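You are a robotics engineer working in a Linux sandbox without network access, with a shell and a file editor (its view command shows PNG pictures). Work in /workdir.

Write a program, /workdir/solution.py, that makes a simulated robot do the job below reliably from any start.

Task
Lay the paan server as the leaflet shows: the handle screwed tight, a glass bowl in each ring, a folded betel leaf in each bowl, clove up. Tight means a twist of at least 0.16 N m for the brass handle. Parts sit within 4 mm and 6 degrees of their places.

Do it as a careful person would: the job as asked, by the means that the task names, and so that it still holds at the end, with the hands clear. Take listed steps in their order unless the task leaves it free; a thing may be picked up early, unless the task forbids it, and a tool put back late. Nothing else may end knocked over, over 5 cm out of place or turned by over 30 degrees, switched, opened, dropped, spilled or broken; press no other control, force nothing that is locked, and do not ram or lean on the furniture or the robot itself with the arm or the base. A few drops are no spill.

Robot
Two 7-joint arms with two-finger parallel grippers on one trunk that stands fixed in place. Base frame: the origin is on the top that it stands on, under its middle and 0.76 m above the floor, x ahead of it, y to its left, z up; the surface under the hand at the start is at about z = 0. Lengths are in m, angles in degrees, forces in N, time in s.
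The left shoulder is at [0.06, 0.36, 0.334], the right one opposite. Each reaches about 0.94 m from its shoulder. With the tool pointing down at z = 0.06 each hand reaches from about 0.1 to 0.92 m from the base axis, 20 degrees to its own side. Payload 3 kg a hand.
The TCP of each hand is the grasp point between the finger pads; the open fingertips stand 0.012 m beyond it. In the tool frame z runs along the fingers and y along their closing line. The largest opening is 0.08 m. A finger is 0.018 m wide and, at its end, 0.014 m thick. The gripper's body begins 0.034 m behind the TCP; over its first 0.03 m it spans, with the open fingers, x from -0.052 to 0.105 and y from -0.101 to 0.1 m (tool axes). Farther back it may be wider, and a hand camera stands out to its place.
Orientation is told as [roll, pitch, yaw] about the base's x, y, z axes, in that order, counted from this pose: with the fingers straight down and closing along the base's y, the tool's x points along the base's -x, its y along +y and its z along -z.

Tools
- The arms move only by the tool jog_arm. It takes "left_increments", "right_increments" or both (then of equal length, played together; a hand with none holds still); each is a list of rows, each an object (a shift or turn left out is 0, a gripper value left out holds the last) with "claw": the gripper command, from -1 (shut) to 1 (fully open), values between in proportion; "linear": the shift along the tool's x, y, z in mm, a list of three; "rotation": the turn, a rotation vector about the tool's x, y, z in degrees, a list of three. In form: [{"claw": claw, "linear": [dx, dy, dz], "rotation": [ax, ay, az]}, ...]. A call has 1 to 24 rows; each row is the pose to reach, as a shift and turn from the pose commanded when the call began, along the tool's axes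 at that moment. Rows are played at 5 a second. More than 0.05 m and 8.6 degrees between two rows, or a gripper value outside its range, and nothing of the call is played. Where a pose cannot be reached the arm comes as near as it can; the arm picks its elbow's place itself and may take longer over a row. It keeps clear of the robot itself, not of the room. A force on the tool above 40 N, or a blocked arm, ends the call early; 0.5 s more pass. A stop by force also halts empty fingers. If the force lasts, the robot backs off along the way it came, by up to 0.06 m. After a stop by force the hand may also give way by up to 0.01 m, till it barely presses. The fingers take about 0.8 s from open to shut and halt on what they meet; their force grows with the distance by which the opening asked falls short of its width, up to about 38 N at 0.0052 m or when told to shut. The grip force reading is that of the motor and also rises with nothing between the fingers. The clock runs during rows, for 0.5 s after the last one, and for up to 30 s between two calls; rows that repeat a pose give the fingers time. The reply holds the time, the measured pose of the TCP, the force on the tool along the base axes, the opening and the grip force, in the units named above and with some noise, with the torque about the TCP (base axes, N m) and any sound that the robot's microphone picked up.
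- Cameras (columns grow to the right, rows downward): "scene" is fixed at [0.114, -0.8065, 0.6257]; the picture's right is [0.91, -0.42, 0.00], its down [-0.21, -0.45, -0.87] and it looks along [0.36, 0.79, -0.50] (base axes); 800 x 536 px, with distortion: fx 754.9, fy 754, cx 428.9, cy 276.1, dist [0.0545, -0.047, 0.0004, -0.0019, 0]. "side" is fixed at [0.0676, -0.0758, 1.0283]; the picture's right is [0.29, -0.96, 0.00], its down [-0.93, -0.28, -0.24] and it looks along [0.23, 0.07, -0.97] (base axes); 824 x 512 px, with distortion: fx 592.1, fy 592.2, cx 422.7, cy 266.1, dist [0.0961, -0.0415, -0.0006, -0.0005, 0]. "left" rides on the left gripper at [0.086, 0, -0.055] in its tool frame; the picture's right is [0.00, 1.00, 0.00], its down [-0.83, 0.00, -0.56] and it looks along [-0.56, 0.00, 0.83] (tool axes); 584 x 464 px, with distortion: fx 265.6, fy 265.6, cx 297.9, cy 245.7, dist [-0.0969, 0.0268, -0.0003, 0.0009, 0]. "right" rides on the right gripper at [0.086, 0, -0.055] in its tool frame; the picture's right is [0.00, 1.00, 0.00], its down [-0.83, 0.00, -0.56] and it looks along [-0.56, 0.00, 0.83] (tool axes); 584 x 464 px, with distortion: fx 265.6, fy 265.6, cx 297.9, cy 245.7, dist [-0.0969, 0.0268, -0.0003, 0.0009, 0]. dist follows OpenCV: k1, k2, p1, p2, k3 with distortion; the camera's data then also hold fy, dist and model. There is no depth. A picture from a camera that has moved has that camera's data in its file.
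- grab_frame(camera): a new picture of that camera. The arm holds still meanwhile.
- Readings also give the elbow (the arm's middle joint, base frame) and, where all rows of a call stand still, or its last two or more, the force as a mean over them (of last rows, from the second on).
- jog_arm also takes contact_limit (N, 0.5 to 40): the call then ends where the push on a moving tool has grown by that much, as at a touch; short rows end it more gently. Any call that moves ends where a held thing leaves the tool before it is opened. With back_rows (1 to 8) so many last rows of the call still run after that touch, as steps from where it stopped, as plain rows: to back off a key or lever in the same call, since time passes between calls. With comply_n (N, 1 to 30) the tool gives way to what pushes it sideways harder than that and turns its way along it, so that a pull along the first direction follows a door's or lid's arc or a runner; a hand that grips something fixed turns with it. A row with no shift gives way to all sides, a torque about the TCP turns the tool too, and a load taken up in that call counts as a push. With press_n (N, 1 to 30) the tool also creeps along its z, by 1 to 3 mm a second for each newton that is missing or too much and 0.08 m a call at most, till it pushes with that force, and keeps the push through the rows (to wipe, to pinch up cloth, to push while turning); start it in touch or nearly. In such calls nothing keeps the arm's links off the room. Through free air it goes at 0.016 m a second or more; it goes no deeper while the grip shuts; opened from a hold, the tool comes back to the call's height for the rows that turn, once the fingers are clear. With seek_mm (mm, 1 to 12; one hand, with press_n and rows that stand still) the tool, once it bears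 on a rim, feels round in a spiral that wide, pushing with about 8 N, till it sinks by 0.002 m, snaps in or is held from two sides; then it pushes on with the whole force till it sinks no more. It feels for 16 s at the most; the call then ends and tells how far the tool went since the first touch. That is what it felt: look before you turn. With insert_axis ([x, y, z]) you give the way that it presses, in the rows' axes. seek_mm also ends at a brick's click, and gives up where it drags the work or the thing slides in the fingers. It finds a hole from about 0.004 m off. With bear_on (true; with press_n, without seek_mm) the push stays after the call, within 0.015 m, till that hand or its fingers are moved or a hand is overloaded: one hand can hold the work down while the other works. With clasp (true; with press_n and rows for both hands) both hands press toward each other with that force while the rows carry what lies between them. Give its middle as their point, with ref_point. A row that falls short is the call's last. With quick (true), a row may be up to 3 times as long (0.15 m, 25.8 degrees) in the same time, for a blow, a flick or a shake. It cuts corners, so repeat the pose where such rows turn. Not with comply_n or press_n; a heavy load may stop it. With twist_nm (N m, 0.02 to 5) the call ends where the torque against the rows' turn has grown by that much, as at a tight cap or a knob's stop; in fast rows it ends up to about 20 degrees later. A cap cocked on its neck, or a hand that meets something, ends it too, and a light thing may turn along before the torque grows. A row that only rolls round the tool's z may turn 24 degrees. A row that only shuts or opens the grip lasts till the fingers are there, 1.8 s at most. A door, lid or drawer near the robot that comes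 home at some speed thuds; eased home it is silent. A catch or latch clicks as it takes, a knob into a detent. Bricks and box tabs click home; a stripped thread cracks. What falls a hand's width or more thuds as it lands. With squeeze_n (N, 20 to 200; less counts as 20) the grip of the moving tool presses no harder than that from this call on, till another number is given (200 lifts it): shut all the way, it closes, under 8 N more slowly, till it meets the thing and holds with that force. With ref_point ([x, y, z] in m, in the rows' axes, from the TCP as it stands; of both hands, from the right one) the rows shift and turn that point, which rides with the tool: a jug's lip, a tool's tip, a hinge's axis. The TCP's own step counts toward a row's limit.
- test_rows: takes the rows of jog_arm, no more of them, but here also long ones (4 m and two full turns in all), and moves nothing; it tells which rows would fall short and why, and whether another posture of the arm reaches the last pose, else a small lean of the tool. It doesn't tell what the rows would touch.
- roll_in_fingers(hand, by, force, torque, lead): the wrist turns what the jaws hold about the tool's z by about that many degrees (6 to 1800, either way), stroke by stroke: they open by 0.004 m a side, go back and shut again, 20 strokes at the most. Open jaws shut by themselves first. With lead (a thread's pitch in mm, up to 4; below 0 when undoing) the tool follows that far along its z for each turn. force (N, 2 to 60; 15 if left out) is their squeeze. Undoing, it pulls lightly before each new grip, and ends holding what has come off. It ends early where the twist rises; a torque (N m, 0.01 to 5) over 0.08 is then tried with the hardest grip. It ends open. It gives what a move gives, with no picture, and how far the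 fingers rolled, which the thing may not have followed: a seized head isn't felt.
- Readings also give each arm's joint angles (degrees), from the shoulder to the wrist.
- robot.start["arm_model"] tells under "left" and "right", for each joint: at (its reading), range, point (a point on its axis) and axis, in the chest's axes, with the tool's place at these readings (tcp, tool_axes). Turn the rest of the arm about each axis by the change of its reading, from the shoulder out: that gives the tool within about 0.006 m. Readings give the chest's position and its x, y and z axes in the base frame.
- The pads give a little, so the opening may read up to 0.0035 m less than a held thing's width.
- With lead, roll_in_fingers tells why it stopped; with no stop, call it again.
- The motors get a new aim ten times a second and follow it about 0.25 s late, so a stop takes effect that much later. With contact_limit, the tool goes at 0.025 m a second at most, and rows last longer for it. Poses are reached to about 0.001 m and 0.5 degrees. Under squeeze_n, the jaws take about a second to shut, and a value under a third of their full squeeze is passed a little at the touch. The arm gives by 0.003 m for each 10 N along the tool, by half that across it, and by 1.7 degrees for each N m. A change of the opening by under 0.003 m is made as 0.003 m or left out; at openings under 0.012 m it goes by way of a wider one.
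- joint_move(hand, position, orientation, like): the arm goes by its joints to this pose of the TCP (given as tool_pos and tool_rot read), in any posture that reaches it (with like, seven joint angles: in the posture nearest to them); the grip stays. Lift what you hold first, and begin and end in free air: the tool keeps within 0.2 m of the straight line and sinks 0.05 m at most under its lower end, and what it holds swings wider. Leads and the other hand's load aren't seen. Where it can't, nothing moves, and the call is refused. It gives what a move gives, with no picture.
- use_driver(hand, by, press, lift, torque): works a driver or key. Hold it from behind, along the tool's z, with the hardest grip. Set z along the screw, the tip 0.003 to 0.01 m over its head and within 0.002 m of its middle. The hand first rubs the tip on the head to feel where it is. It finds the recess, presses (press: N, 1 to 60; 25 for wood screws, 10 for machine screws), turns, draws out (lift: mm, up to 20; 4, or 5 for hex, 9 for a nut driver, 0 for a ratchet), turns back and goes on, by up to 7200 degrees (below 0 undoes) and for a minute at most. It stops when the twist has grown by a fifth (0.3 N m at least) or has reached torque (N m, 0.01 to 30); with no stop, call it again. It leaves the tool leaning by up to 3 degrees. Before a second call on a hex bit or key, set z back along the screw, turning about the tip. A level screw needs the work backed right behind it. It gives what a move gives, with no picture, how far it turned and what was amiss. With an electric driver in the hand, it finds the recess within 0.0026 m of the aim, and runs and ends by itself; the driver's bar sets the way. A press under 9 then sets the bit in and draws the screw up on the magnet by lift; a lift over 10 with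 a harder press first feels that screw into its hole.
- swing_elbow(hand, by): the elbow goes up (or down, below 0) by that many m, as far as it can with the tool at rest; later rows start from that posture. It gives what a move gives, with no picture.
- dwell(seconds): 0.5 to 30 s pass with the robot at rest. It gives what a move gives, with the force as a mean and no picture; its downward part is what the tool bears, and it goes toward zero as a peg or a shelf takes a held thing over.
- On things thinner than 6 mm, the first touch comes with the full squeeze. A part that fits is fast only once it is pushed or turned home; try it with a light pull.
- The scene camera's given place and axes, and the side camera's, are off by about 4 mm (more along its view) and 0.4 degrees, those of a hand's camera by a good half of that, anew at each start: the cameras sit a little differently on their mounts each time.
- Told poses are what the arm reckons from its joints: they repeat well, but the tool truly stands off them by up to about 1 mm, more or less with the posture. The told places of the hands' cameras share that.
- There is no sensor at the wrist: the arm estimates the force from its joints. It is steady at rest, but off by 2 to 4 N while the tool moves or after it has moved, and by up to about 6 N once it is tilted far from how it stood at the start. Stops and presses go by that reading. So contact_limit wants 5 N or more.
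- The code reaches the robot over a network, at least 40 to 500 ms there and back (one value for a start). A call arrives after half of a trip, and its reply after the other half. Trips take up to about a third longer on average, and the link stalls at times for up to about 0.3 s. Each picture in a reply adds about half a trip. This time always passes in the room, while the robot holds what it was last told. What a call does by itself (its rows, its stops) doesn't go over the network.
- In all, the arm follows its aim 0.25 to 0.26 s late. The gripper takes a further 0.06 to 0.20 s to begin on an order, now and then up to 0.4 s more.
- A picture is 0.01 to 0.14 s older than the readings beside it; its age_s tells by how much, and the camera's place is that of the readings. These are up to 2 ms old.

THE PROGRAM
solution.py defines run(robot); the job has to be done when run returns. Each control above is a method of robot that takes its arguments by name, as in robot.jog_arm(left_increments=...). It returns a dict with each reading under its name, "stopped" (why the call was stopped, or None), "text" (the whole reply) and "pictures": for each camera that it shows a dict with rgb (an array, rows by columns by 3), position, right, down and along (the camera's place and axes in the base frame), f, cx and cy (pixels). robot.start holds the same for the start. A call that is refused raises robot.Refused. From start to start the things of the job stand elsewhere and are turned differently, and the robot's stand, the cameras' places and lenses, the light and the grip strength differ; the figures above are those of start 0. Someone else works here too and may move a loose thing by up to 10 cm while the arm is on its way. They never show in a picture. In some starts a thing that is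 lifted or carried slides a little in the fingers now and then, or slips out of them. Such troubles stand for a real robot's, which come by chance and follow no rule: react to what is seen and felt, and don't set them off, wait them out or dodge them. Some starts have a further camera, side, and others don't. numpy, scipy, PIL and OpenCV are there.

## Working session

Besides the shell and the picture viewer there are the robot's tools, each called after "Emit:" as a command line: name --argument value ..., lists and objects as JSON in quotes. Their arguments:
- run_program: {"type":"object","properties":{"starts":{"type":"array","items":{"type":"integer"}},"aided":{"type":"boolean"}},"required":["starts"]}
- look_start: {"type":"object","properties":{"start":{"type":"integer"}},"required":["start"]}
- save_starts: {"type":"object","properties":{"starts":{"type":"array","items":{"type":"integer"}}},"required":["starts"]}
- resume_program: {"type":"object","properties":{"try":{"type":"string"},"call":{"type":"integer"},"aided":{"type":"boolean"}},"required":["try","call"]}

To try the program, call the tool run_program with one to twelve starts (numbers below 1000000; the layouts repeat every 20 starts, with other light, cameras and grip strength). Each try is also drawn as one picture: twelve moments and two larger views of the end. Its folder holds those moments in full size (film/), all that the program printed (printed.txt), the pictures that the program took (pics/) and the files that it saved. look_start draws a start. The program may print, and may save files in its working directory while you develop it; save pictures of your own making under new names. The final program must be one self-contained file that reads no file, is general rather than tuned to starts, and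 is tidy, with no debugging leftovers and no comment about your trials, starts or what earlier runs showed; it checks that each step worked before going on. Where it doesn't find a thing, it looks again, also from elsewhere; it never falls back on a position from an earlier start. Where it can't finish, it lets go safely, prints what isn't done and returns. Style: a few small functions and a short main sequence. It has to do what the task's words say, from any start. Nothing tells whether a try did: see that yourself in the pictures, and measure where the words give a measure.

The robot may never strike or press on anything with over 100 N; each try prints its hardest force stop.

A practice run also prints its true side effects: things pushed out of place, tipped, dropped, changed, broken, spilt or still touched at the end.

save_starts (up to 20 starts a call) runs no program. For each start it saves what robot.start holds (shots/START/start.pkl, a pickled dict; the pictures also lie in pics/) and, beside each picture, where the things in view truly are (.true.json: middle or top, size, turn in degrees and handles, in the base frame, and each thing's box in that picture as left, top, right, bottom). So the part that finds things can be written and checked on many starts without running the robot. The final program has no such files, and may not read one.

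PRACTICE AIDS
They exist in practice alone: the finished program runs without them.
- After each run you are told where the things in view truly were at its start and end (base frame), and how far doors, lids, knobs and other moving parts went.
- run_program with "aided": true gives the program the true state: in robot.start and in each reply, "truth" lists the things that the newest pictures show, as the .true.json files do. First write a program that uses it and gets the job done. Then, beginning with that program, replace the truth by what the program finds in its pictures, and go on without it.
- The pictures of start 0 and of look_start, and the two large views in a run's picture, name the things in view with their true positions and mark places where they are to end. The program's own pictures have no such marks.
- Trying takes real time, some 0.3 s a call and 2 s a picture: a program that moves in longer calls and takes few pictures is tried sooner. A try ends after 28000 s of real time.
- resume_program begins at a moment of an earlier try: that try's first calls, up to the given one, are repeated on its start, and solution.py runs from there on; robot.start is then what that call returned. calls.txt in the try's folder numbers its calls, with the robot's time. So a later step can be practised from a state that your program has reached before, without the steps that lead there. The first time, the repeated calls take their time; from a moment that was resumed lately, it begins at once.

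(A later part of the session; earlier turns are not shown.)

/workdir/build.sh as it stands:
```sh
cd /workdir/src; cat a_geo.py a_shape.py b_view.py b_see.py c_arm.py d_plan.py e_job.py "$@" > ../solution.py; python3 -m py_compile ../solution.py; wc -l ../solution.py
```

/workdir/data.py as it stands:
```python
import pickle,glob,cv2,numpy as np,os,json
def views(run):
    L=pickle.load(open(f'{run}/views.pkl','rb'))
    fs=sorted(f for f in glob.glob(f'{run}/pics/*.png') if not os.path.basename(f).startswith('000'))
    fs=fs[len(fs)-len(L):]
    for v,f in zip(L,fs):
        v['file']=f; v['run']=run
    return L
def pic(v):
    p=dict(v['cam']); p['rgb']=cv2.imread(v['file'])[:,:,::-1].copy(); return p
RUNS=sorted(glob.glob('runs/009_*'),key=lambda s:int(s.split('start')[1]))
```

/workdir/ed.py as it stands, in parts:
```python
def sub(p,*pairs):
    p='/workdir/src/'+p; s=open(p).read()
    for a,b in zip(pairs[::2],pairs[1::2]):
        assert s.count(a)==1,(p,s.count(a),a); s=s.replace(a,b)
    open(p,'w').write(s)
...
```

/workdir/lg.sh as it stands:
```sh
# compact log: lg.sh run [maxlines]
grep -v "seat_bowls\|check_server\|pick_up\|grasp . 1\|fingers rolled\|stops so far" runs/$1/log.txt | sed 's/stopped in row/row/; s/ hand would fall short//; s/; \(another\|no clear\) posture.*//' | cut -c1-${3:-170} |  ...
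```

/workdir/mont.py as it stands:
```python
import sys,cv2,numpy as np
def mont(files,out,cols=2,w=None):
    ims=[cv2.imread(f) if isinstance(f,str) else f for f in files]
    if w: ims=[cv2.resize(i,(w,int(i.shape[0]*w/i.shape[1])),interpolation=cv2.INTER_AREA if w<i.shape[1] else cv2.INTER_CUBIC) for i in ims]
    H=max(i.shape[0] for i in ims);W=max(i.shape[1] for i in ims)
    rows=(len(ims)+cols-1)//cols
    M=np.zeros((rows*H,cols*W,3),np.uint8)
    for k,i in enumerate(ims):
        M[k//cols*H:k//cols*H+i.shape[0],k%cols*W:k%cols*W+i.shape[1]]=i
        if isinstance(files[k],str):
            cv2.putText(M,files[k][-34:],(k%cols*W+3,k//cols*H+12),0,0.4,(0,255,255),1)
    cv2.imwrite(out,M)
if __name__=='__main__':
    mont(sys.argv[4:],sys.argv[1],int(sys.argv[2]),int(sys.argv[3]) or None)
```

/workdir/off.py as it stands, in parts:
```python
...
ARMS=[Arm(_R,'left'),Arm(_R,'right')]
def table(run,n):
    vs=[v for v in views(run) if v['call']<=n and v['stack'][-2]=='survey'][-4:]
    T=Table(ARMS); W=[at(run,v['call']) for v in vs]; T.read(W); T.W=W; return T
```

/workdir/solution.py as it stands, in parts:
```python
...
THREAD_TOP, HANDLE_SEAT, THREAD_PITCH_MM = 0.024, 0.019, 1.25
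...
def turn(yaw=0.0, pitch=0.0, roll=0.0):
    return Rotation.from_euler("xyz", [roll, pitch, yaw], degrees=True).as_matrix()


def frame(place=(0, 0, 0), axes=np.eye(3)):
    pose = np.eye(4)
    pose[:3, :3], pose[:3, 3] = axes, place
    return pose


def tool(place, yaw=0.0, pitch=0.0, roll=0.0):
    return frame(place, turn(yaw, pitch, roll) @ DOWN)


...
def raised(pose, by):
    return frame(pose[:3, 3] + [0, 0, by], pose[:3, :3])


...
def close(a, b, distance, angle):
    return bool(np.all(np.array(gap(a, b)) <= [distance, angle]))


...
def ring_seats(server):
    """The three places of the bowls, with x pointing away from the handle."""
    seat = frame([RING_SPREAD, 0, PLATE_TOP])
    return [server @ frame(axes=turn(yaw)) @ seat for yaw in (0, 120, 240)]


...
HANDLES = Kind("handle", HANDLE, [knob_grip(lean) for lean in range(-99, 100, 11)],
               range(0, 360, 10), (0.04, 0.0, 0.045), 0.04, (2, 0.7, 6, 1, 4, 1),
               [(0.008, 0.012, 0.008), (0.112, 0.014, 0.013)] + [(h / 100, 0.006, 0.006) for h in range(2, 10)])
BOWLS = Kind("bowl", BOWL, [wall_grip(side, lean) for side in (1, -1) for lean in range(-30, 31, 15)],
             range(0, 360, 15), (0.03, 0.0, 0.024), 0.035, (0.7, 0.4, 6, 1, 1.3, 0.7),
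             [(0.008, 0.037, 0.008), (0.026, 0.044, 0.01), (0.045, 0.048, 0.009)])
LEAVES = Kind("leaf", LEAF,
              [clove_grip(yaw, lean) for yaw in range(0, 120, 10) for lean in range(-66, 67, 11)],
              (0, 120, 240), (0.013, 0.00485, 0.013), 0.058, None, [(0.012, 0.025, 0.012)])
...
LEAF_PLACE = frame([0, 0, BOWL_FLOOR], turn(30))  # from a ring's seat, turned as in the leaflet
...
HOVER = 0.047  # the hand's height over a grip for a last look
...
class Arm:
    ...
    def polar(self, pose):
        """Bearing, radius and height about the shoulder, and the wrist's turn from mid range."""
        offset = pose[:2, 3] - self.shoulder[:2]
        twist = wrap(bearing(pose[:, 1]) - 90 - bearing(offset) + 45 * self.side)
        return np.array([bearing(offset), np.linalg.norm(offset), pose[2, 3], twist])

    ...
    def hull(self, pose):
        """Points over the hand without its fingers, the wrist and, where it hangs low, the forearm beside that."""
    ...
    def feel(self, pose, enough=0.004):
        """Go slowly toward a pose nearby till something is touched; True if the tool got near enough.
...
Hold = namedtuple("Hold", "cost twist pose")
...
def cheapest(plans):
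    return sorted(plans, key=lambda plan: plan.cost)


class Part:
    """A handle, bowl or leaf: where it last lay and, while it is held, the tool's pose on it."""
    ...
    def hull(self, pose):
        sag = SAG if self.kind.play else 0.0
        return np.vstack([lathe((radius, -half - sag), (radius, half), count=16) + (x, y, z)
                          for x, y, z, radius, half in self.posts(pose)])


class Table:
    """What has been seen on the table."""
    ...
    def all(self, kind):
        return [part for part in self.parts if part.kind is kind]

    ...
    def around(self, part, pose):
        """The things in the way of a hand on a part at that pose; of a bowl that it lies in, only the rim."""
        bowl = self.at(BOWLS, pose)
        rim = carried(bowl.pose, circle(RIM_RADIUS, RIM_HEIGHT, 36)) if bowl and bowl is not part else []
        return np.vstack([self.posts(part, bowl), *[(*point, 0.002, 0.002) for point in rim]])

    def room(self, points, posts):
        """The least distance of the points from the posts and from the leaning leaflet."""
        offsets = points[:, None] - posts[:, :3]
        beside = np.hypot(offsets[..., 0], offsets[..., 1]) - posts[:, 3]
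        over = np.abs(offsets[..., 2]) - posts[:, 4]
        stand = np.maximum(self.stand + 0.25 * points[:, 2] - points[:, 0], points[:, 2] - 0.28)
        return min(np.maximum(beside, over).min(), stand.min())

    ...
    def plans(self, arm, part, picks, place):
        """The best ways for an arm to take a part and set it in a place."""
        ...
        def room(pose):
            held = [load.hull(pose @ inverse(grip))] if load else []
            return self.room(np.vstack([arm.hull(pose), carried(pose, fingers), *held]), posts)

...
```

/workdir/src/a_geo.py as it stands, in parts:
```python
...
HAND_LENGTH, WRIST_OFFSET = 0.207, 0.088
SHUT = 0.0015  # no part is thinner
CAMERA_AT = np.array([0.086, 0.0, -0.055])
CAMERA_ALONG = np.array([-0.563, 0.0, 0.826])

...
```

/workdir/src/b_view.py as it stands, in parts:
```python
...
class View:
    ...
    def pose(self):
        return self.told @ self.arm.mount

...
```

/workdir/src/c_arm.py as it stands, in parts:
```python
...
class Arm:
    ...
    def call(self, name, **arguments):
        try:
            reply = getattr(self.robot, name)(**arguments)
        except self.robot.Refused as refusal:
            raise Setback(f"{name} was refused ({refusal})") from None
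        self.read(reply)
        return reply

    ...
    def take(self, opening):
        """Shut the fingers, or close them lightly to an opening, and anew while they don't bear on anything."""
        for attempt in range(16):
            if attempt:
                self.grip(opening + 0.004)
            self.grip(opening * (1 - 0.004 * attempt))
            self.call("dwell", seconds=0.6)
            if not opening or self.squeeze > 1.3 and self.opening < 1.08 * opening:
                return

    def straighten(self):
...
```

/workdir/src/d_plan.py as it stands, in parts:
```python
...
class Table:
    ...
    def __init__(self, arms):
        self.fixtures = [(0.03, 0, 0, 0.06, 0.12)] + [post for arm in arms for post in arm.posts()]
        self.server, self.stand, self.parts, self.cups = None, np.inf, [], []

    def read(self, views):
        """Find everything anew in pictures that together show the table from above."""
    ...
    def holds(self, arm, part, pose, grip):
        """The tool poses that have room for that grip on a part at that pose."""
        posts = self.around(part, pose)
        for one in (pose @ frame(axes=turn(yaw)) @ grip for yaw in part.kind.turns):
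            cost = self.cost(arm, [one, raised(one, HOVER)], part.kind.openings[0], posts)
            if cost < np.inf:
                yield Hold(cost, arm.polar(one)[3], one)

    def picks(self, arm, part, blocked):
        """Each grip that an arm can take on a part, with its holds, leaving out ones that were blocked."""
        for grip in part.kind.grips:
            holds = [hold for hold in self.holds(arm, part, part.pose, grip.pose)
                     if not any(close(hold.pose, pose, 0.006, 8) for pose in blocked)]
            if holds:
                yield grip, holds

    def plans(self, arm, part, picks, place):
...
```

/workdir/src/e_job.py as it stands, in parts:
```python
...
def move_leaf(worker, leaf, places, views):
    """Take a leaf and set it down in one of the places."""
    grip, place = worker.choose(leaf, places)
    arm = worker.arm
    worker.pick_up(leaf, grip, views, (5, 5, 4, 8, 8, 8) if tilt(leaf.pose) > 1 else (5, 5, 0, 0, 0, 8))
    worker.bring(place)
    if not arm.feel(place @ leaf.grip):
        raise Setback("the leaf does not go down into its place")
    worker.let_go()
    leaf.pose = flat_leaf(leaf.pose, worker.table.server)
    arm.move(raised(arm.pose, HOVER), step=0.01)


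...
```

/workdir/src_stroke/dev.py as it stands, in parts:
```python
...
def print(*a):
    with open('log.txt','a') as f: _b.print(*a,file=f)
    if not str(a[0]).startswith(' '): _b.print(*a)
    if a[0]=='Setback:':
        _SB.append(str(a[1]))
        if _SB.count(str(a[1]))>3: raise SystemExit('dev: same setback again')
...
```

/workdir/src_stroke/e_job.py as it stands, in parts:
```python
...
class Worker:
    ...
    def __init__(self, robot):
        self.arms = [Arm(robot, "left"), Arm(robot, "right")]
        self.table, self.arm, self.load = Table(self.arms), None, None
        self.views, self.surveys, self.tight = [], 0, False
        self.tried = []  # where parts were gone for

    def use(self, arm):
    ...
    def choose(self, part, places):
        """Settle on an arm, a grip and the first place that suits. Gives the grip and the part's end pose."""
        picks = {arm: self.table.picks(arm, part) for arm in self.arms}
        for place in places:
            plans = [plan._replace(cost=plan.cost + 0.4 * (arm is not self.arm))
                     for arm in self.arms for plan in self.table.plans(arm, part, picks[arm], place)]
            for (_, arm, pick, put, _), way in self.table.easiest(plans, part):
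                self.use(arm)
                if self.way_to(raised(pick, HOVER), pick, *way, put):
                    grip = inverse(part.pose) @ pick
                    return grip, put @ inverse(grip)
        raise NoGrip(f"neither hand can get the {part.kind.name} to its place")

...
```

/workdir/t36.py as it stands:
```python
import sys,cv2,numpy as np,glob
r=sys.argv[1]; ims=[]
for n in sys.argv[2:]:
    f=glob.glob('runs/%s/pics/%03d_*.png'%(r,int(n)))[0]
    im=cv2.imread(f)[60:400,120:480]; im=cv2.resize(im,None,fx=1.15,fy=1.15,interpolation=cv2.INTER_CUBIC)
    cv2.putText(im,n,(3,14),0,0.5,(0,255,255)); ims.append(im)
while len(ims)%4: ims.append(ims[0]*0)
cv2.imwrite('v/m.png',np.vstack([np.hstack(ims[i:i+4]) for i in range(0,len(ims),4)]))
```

View /workdir/runs/054_start153/film.png

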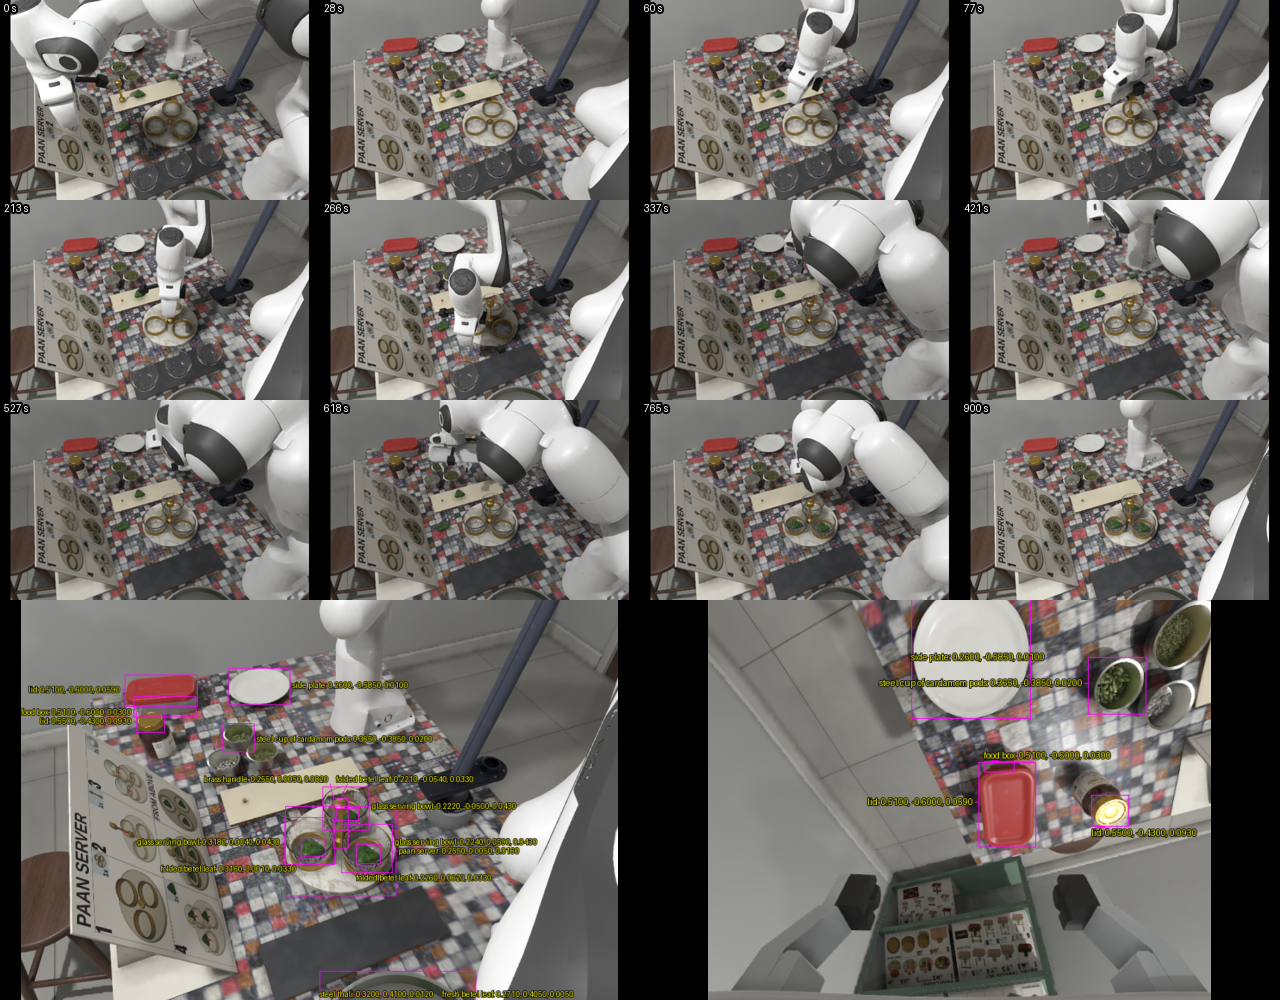

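```bash
cd /workdir && python3 t36.py 054_start153 169 174 179 201 206 213 218 306 312 316 324 330; cp probe.py /tmp/p.py; cat > probe.py <<'E'
def run(robot):
    s=robot.start
    for k,v in s.items():
        if k.startswith(('left_','clock','stopped')): print(k,v)
    for t in s.get('truth') or []:
        if 'folded betel leaf'==t['name']: print(t)
E
cp probe.py solution.py
```

```text
(no output)
```

View /workdir/v/m.png

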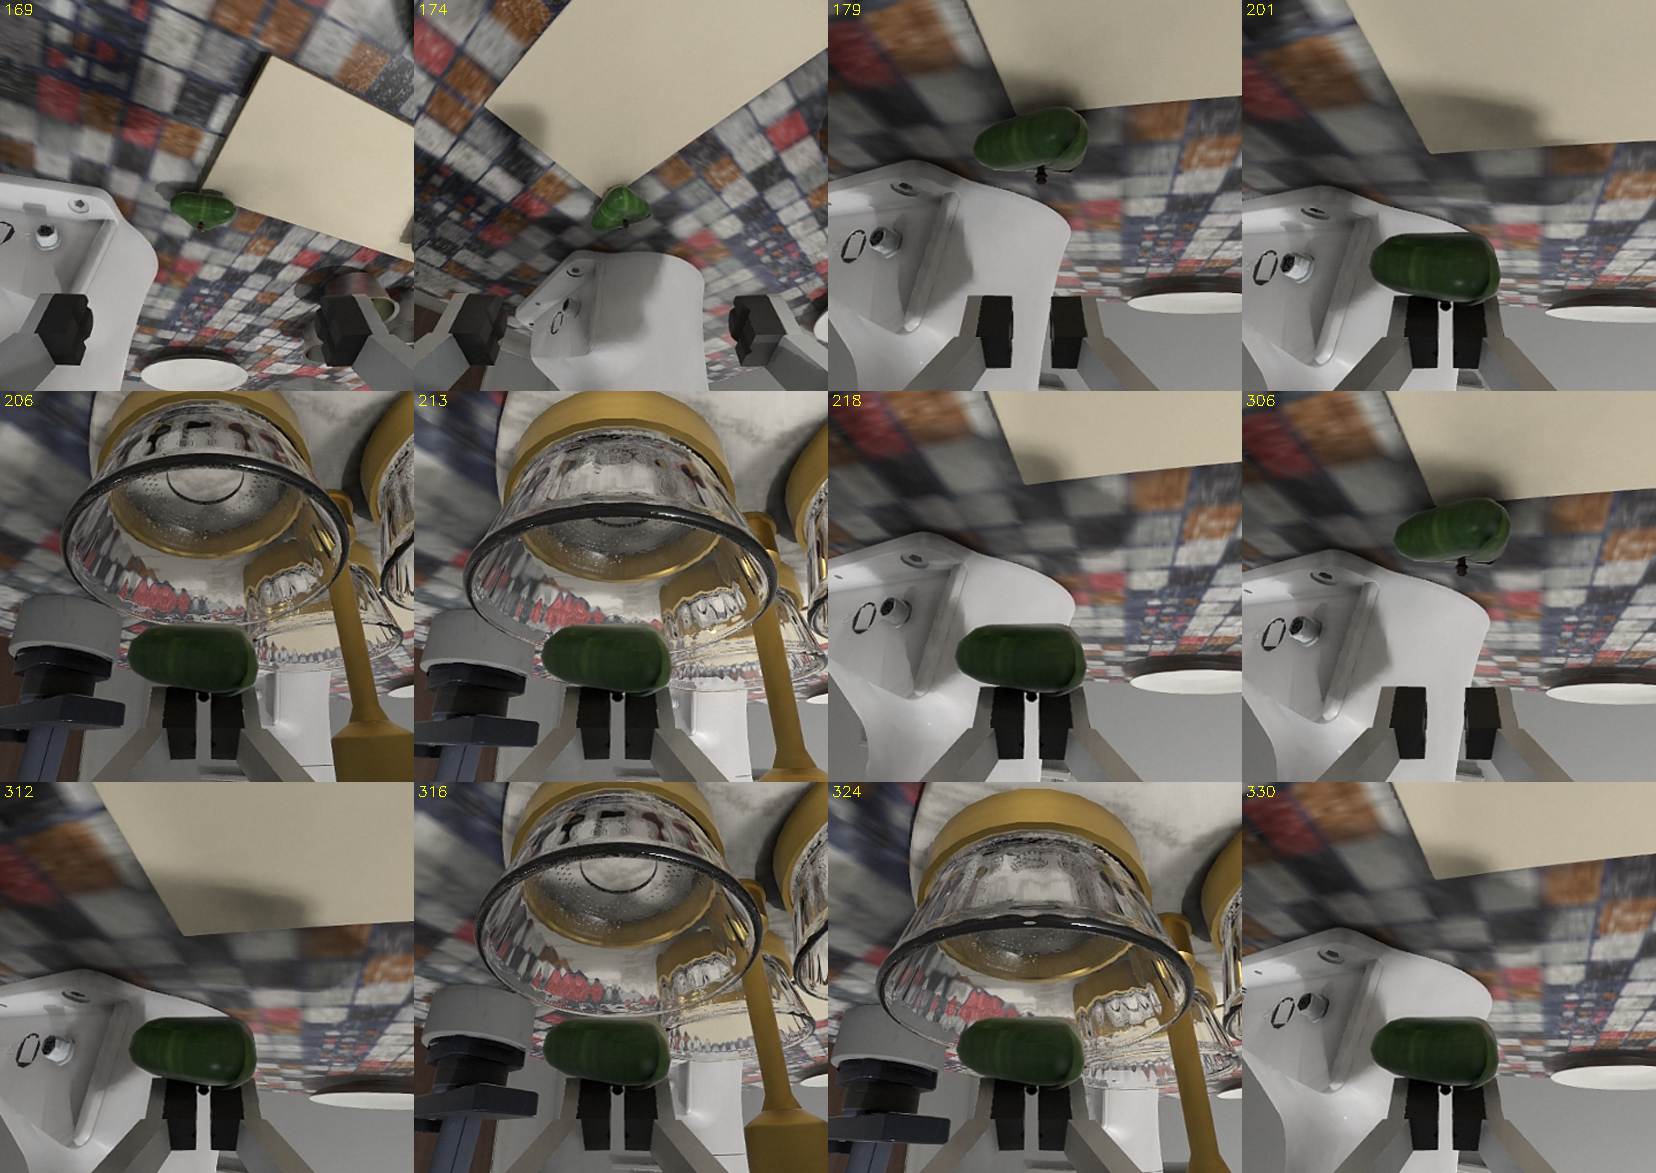

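Emit:
resume_program --try "054_start153" --call 185 --aided true

```text
start 153: the program ran to its end; ended at 389 s after 0 calls; force stops 0; side effects: server paan0 is still touched; server handle is still touched; picture: runs/061_start153/film.png
truly, at the start (base frame, m): paan server middle [0.255, 0.005, 0.016], turned -90.0 degrees; glass serving bowl middle [0.187, 0.2, 0.035], turned -90.0 degrees; folded betel leaf middle [0.141, -0.244, 0.018], turned 49.0 degrees; glass serving bowl middle [0.305, 0.2, 0.035], turned -50.0 degrees; folded betel leaf middle [0.433, -0.048, 0.012], turned 155.0 degrees; glass serving bowl middle [0.423, 0.2, 0.035], turned -10.0 degrees; folded betel leaf middle [0.329, -0.189, 0.02], turned 29.0 degrees; brass handle middle [0.405, -0.185, 0.071], turned -90.0 degrees; leaflet middle [0.603, -0.031, 0.133], turned -90.0 degrees; lid middle [0.55, -0.43, 0.093], turned -102.0 degrees; steel cup of rock sugar middle [0.42, -0.305, 0.02], turned -90.0 degrees; steel cup of cardamom pods middle [0.365, -0.385, 0.02], turned -90.0 degrees; steel cup of fennel seeds middle [0.33, -0.3, 0.02], turned -90.0 degrees; honey jar middle [0.55, -0.43, 0.048], turned -102.0 degrees; leaf board middle [0.29, -0.185, 0.01], turned -90.0 degrees; lid middle [0.51, -0.6, 0.059], turned -12.0 degrees
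truly, at the end (base frame, m): paan server middle [0.255, 0.005, 0.016], turned -90.0 degrees; glass serving bowl middle [0.222, -0.05, 0.043], turned -165.0 degrees; folded betel leaf middle [0.223, 0.057, 0.07], turned 26.0 degrees; glass serving bowl middle [0.318, 0.004, 0.043], turned -64.0 degrees; folded betel leaf middle [0.433, -0.048, 0.012], turned 155.0 degrees; glass serving bowl middle [0.224, 0.06, 0.043], turned -70.0 degrees; folded betel leaf middle [0.329, -0.189, 0.02], turned 29.0 degrees; brass handle middle [0.255, 0.005, 0.082], turned -50.0 degrees; bowl board middle [0.305, 0.2, 0.004], turned -90.0 degrees; leaf board middle [0.29, -0.185, 0.01], turned -90.0 degrees; lid middle [0.51, -0.6, 0.059], turned -12.0 degrees; fresh betel leaf middle [0.347, 0.366, 0.005], its own corners [[0.309, 0.405, 0.005], [0.295, 0.356, 0.006], [0.352, 0.34, 0.005], [0.366, 0.387, 0.004]], 100% lying open; fresh betel leaf middle [0.271, 0.405, 0.005], its own corners [[0.247, 0.348, 0.004], [0.305, 0.354, 0.005], [0.274, 0.47, 0.004], [0.271, 0.47, 0.004]], 100% lying open; side plate middle [0.26, -0.585, 0.01], turned -90.0 degrees; steel cup of fennel seeds middle [0.33, -0.3, 0.02], turned -90.0 degrees; food box middle [0.51, -0.6, 0.03], turned -12.0 degrees
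stopped stopped in row 3 (left hand): the force on the tool changed by as much as was asked; the commanded pose now lies on the row's line, as far along as the tool got
clock 388.5
left_tool_pos [0.2162, 0.0512, 0.0881]
left_tool_rot [0.2, -29.1, -129.8]
left_force [-0.4, 3.1, 0.3]
left_torque [-0.11, -0.13, 0.35]
left_grip_width 0.005
left_grasp_force 1.5
left_joint angles [-37.3, 36.0, 67.7, 166.3, -42.2, 6.6, -59.7]
left_elbow [0.2742, 0.4271, 0.571]
stopped in row 3 (left hand) the force on the tool changed by as much as was asked; the commanded pose now lies on the row's line, as far along as the tool got
{'name': 'folded betel leaf', 'centre': [0.223, 0.057, 0.07], 'size': [0.042, 0.044, 0.025], 'yaw': 26.0, 'tilt': 26, 'foot_top_z': [0.047, 0.093]}
{'name': 'folded betel leaf', 'centre': [0.433, -0.048, 0.012], 'size': [0.042, 0.044, 0.025], 'yaw': 155.0, 'tilt': 0, 'foot_top_z': [0.0, 0.025]}
{'name': 'folded betel leaf', 'centre': [0.329, -0.189, 0.02], 'size': [0.042, 0.044, 0.025], 'yaw': 29.0, 'tilt': 0, 'foot_top_z': [0.008, 0.033]}
```

```bash
cd /workdir && cp sol_053.py solution.py
```

```text
(no output)
```

```bash
cd /workdir && cmp solution.py sol_053.py && cat > t39.py <<'E'
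from off import *
import time
def holds_new(self, arm, part, pose, grip):
    posts = self.around(part, pose)
    for one in (pose @ frame(axes=turn(yaw)) @ grip for yaw in part.kind.turns):
        cost = self.cost(arm, [raised(one, up) for up in np.linspace(0, HOVER, 4)], part.kind.openings[0], posts)
        if cost < np.inf:
            yield Hold(cost, arm.polar(one)[3], one)
old=Table.holds
def best(T,part,places,fn):
    Table.holds=fn; t=time.process_time()
    picks={a:list(T.picks(a,part,[])) for a in ARMS}; out=[]
    for pl in places:
        P=cheapest([p for a in ARMS for p in T.plans(a,part,picks[a],pl)])
        out.append(P[0] if P else None)
    return out,time.process_time()-t
def show(a,b):
    if a is None or b is None: return '%s/%s'%(a and '%.1f'%a.cost,b and '%.1f'%b.cost)
    same=close(a.pick,b.pick,.001,1) and close(a.put,b.put,.001,1)
    return '=' if same and abs(a.cost-b.cost)<0.05 else '%.1f%s%.1f'%(a.cost,'=' if same else '>',b.cost)
for run in sys.argv[1:]:
    n=int([l for l in open(run+'/log.txt') if l.startswith(' survey')][0].split()[1])
    T=table(run,n); o=run[5:]; seats=ring_seats(T.server)
    def cmp(part,places):
        global o
        (A,ta),(B,tb)=best(T,part,places,old),best(T,part,places,holds_new)
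        o+=' | %s %s (%.0f,%.0f)'%(part.kind.name[0],' '.join(show(a,b) for a,b in zip(A,B)),ta,tb)
    h=T.all(HANDLES)[0]; cmp(h,[raised(T.server,THREAD_TOP)]); h.pose=raised(T.server,HANDLE_SEAT)
    for b in T.all(BOWLS): cmp(b,seats)
    for b,s in zip(T.all(BOWLS),seats): b.pose=s
    for l in T.all(LEAVES): cmp(l,[s@LEAF_PLACE for s in seats])
    print(o,flush=True)
E
(timeout 560 python3 t39.py runs/053_start13[6-9] runs/053_start14[01] runs/038_start133 > v/a.txt 2>&1 &) ; timeout 560 python3 t39.py runs/053_start14[2-7] runs/038_start132 > v/b.txt 2>&1; cat v/a.txt v/b.txt
```

```text
053_start136 | h = (2,4) | b = = = (1,2) | b = = = (2,3) | b = = = (2,3) | l = = = (4,7) | l = = = (4,8) | l = = = (4,8)
053_start137 | h = (2,4) | b = = = (2,3) | b = = = (2,4) | b = = = (2,3) | l = = = (3,5) | l = = = (2,4) | l = = = (4,8)
053_start138 | h = (2,4) | b = = = (2,4) | b = = = (2,4) | b = = = (2,4) | l = = = (3,5) | l = = = (5,9) | l = = = (3,6)
053_start139 | h = (2,4) | b = = = (1,2) | b = = = (2,3) | b = = = (1,3) | l = = = (3,7) | l = = = (4,8) | l = = = (4,9)
053_start140 | h = (3,5) | b = = = (2,4) | b = = = (2,4) | b = = = (2,4) | l = = = (5,10) | l = = = (5,9) | l = = = (3,6)
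053_start141 | h = (2,5) | b = = = (2,4) | b = = = (1,3) | b = = = (2,4) | l = = = (4,9) | l = = = (2,4) | l = = = (3,6)
053_start142 | h = (2,4) | b = = = (2,3) | b = = = (1,2) | b = = = (2,3) | l = = = (4,7) | l = = = (2,3) | l = = = (4,8)
053_start143 | h = (2,4) | b = = = (1,2) | b = = = (2,3) | b = = = (2,3) | l = None/None = (1,2) | l = = = (4,7) | l = = = (4,7)
053_start144 | h = (2,4) | b = = = (1,2) | b = = = (2,3) | b = = = (2,3) | l = = = (3,7) | l = = = (2,4) | l = = = (4,8)
053_start145 | h = (2,4) | b = = = (1,2) | b = = = (1,3) | b = = = (1,3) | l = = = (4,7) | l 4.4=4.5 4.8=5.0 5.7>5.8 (2,4) | l = = = (4,8)
053_start146 | h = (2,4) | b = = = (2,4) | b = = = (1,3) | b = = = (2,4) | l = = = (4,10) | l = = = (4,7) | l = None/None None/None (1,1)
053_start147 | h = (3,5) | b = = = (1,3) | b = = = (2,4) | b = = = (2,4) | l = = = (4,8) | l = = = (5,10) | l = = = (3,6)
038_start132 | h = (2,5) | b = = = (1,3) | b = = = (2,4) | b = = = (2,4) | l = = = (4,9) | l = = = (4,7) | l = = = (3,5)
```

```bash
cd /workdir && cat ed.py && cat > e9.py <<'E'
from ed import *
sub('c_arm.py','''        """Shut the fingers, or close them lightly to an opening, and anew while they don't bear on anything."""
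        for attempt in range(16):
            if attempt:
                self.grip(opening + 0.004)
            self.grip(opening * (1 - 0.004 * attempt))
            self.call("dwell", seconds=0.6)
            if not opening or self.squeeze > 1.3 and self.opening < 1.08 * opening:
                return
''','''        """Shut the fingers, or close them to an opening: anew while they bear too little, at once if too much."""
        for attempt in range(16):
            if attempt:
                self.grip(opening + 0.004)
            self.grip(opening * (1 - 0.004 * attempt))
            if opening and self.squeeze > GENTLE:
                continue
            self.call("dwell", seconds=0.6)
            if not opening or 1.3 < self.squeeze < GENTLE and self.opening < 1.08 * opening:
                return
''')
sub('a_geo.py','SHUT = 0.0015  # no part is thinner\n','SHUT = 0.0015  # no part is thinner\nGENTLE = 6.0  # the squeeze, in N, that a leaf bears\n')
sub('d_plan.py','''        self.server, self.stand, self.parts, self.cups = None, np.inf, [], []
''','''        self.server, self.stand, self.parts, self.cups = None, np.inf, [], []
        self.blocked = []  # tool poses that the hand did not get down to
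''')
sub('d_plan.py','''        """The tool poses that have room for that grip on a part at that pose."""
        posts = self.around(part, pose)
        for one in (pose @ frame(axes=turn(yaw)) @ grip for yaw in part.kind.turns):
            cost = self.cost(arm, [one, raised(one, HOVER)], part.kind.openings[0], posts)
            if cost < np.inf:
                yield Hold(cost, arm.polar(one)[3], one)

    def picks(self, arm, part, blocked):
        """Each grip that an arm can take on a part, with its holds, leaving out ones that were blocked."""
        for grip in part.kind.grips:
            holds = [hold for hold in self.holds(arm, part, part.pose, grip.pose)
                     if not any(close(hold.pose, pose, 0.006, 8) for pose in blocked)]
            if holds:
                yield grip, holds
''','''        """The tool poses for that grip on a part at that pose that have room all the way down."""
        posts = self.around(part, pose)
        for one in (pose @ frame(axes=turn(yaw)) @ grip for yaw in part.kind.turns):
            cost = self.cost(arm, [raised(one, up) for up in np.linspace(0, HOVER, 4)], part.kind.openings[0], posts)
            if cost < np.inf and not any(close(one, failed, 0.006, 8) for failed in self.blocked):
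                yield Hold(cost, arm.polar(one)[3], one)

    def picks(self, arm, part):
        """Each grip that an arm can take on a part, with its holds."""
        for grip in part.kind.grips:
            if holds := list(self.holds(arm, part, part.pose, grip.pose)):
                yield grip, holds
''')
E
python3 e9.py; grep -n "blocked" src/*.py | grep -v "dev"
```

```text
def sub(p,*pairs):
    p='/workdir/src/'+p; s=open(p).read()
    for a,b in zip(pairs[::2],pairs[1::2]):
        assert s.count(a)==1,(p,s.count(a),a); s=s.replace(a,b)
    open(p,'w').write(s)
def between(p,a,b,new):
    p='/workdir/src/'+p; s=open(p).read(); i=s.index(a); j=s.index(b,i+1) if b else len(s)
    open(p,'w').write(s[:i]+new+s[j:])
src/c_arm.py:136:            if close(self.pose, pose, enough, 3) or "blocked" in str(stopped):
src/d_plan.py:35:        self.blocked = []  # tool poses that the hand did not get down to
src/d_plan.py:109:            if cost < np.inf and not any(close(one, failed, 0.006, 8) for failed in self.blocked):
src/e_job.py:12:        self.tried, self.blocked = [], []  # where parts were gone for, and tool poses that failed
src/e_job.py:115:        picks = {arm: list(self.table.picks(arm, part, self.blocked)) for arm in self.arms}
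src/e_job.py:124:        self.blocked.clear()
src/e_job.py:132:        self.blocked.append(part.pose @ grip)
src/e_job.py:140:        self.blocked.pop()
```

```bash
cd /workdir && cat > e10.py <<'E'
from ed import *
sub('e_job.py',
'''        self.tried, self.blocked = [], []  # where parts were gone for, and tool poses that failed
''','''        self.tried = []  # where parts were gone for
''',
'self.table.picks(arm, part, self.blocked)','self.table.picks(arm, part)',
'self.blocked.clear()','self.table.blocked.clear()',
'self.blocked.append(part.pose @ grip)','self.table.blocked.append(part.pose @ grip)',
'self.blocked.pop()','self.table.blocked.pop()',
'''    if not arm.feel(place @ leaf.grip):
''','''    if not arm.feel(place @ leaf.grip):
        worker.table.blocked.append(place @ leaf.grip)
''')
E
python3 e10.py; sh build.sh; awk 'length>120' solution.py; diff sol_053.py solution.py | grep -c '^[<>]'; python3 - <<'E'
from off import *
T=Table(ARMS); T.server=frame([0.255,0.005,0]); T.parts=[Part(HANDLES,raised(T.server,HANDLE_SEAT))]
for z in (0.058,0.062,0.07,0.078,0.088,0.094,0.1,0.109):
    p=tool([0.2162,0.0512,z],-129.8,-29.1,0.2); print(z,round(T.room(ARMS[0].hull(p),T.posts())*1000,1))
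E
sh build.sh dev.py
```

```text
1382 ../solution.py
33
0.058 5.4
0.062 5.4
0.07 2.2
0.078 0.4
0.088 -2.6
0.094 -2.6
0.1 -2.6
0.109 4.6
1471 ../solution.py
```

Emit:
resume_program --try "054_start153" --call 140

```text
start 153: the program ran to its end; ended at 711 s after 265 calls; force stops 0; side effects: none; picture: runs/062_start153/film.png
truly, at the start (base frame, m): paan server middle [0.255, 0.005, 0.016], turned -90.0 degrees; glass serving bowl middle [0.187, 0.2, 0.035], turned -90.0 degrees; folded betel leaf middle [0.141, -0.244, 0.018], turned 49.0 degrees; glass serving bowl middle [0.305, 0.2, 0.035], turned -50.0 degrees; folded betel leaf middle [0.433, -0.048, 0.012], turned 155.0 degrees; glass serving bowl middle [0.423, 0.2, 0.035], turned -10.0 degrees; folded betel leaf middle [0.329, -0.189, 0.02], turned 29.0 degrees; brass handle middle [0.405, -0.185, 0.071], turned -90.0 degrees; leaflet middle [0.603, -0.031, 0.133], turned -90.0 degrees; lid middle [0.55, -0.43, 0.093], turned -102.0 degrees; steel cup of rock sugar middle [0.42, -0.305, 0.02], turned -90.0 degrees; steel cup of cardamom pods middle [0.365, -0.385, 0.02], turned -90.0 degrees; steel cup of fennel seeds middle [0.33, -0.3, 0.02], turned -90.0 degrees; honey jar middle [0.55, -0.43, 0.048], turned -102.0 degrees; leaf board middle [0.29, -0.185, 0.01], turned -90.0 degrees; lid middle [0.51, -0.6, 0.059], turned -12.0 degrees
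truly, at the end (base frame, m): paan server middle [0.255, 0.005, 0.016], turned -90.0 degrees; glass serving bowl middle [0.222, -0.05, 0.043], turned -165.0 degrees; folded betel leaf middle [0.321, 0.006, 0.033], turned 29.0 degrees; glass serving bowl middle [0.318, 0.004, 0.043], turned -64.0 degrees; folded betel leaf middle [0.219, -0.049, 0.033], turned 150.0 degrees; glass serving bowl middle [0.224, 0.06, 0.043], turned -70.0 degrees; folded betel leaf middle [0.227, 0.062, 0.033], turned 30.0 degrees; brass handle middle [0.255, 0.005, 0.082], turned -50.0 degrees; lid middle [0.51, -0.6, 0.059], turned -12.0 degrees; side plate middle [0.26, -0.585, 0.01], turned -90.0 degrees; food box middle [0.51, -0.6, 0.03], turned -12.0 degrees; lid middle [0.55, -0.43, 0.093], turned -102.0 degrees; fresh betel leaf middle [0.349, 0.444, 0.005], its own corners [[0.291, 0.461, 0.004], [0.306, 0.402, 0.006], [0.362, 0.412, 0.005], [0.345, 0.479, 0.004]], 100% lying open; steel thali middle [0.32, 0.41, 0.012], turned -90.0 degrees; steel cup of cardamom pods middle [0.365, -0.385, 0.02], turned -90.0 degrees; honey jar middle [0.55, -0.43, 0.048], turned -102.0 degrees
Setback: the leaf is not where it was expected
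The server is laid.
END calls 265 pics 44 clock 711.4 real 402
```

```bash
cd /workdir && sh lg.sh 062_start153 200 140 | grep -v "test:" | grep -B4 -A3 Setback; sh build.sh && cp solution.py sol_063.py && cp -r src src_063 && grep -c "dev only" solution.py
```

```text
 fit 36 screw_on_handle r 1 m1.00 handle [255   3  21] t0.3
 fit 41 screw_on_handle r 1 m1.00 handle [254   4  20] t0.0
 clove 60 True yaw 51.5 leaf [ 138 -243    7] t24.3 f0.48
 fit 65 grasp l 3 m0.78 leaf [ 138 -243    6] t23.9
Setback: the leaf is not where it was expected
 fit 122 find_bowls r 4 m0.96 bowl [221 -51  18] t0.4
 fit 122 find_bowls r 4 m0.96 bowl [221 -51  17] t0.0
 fit 122 find_bowls r 4 m0.89 bowl [223  58  18] t0.8
1382 ../solution.py
0
```

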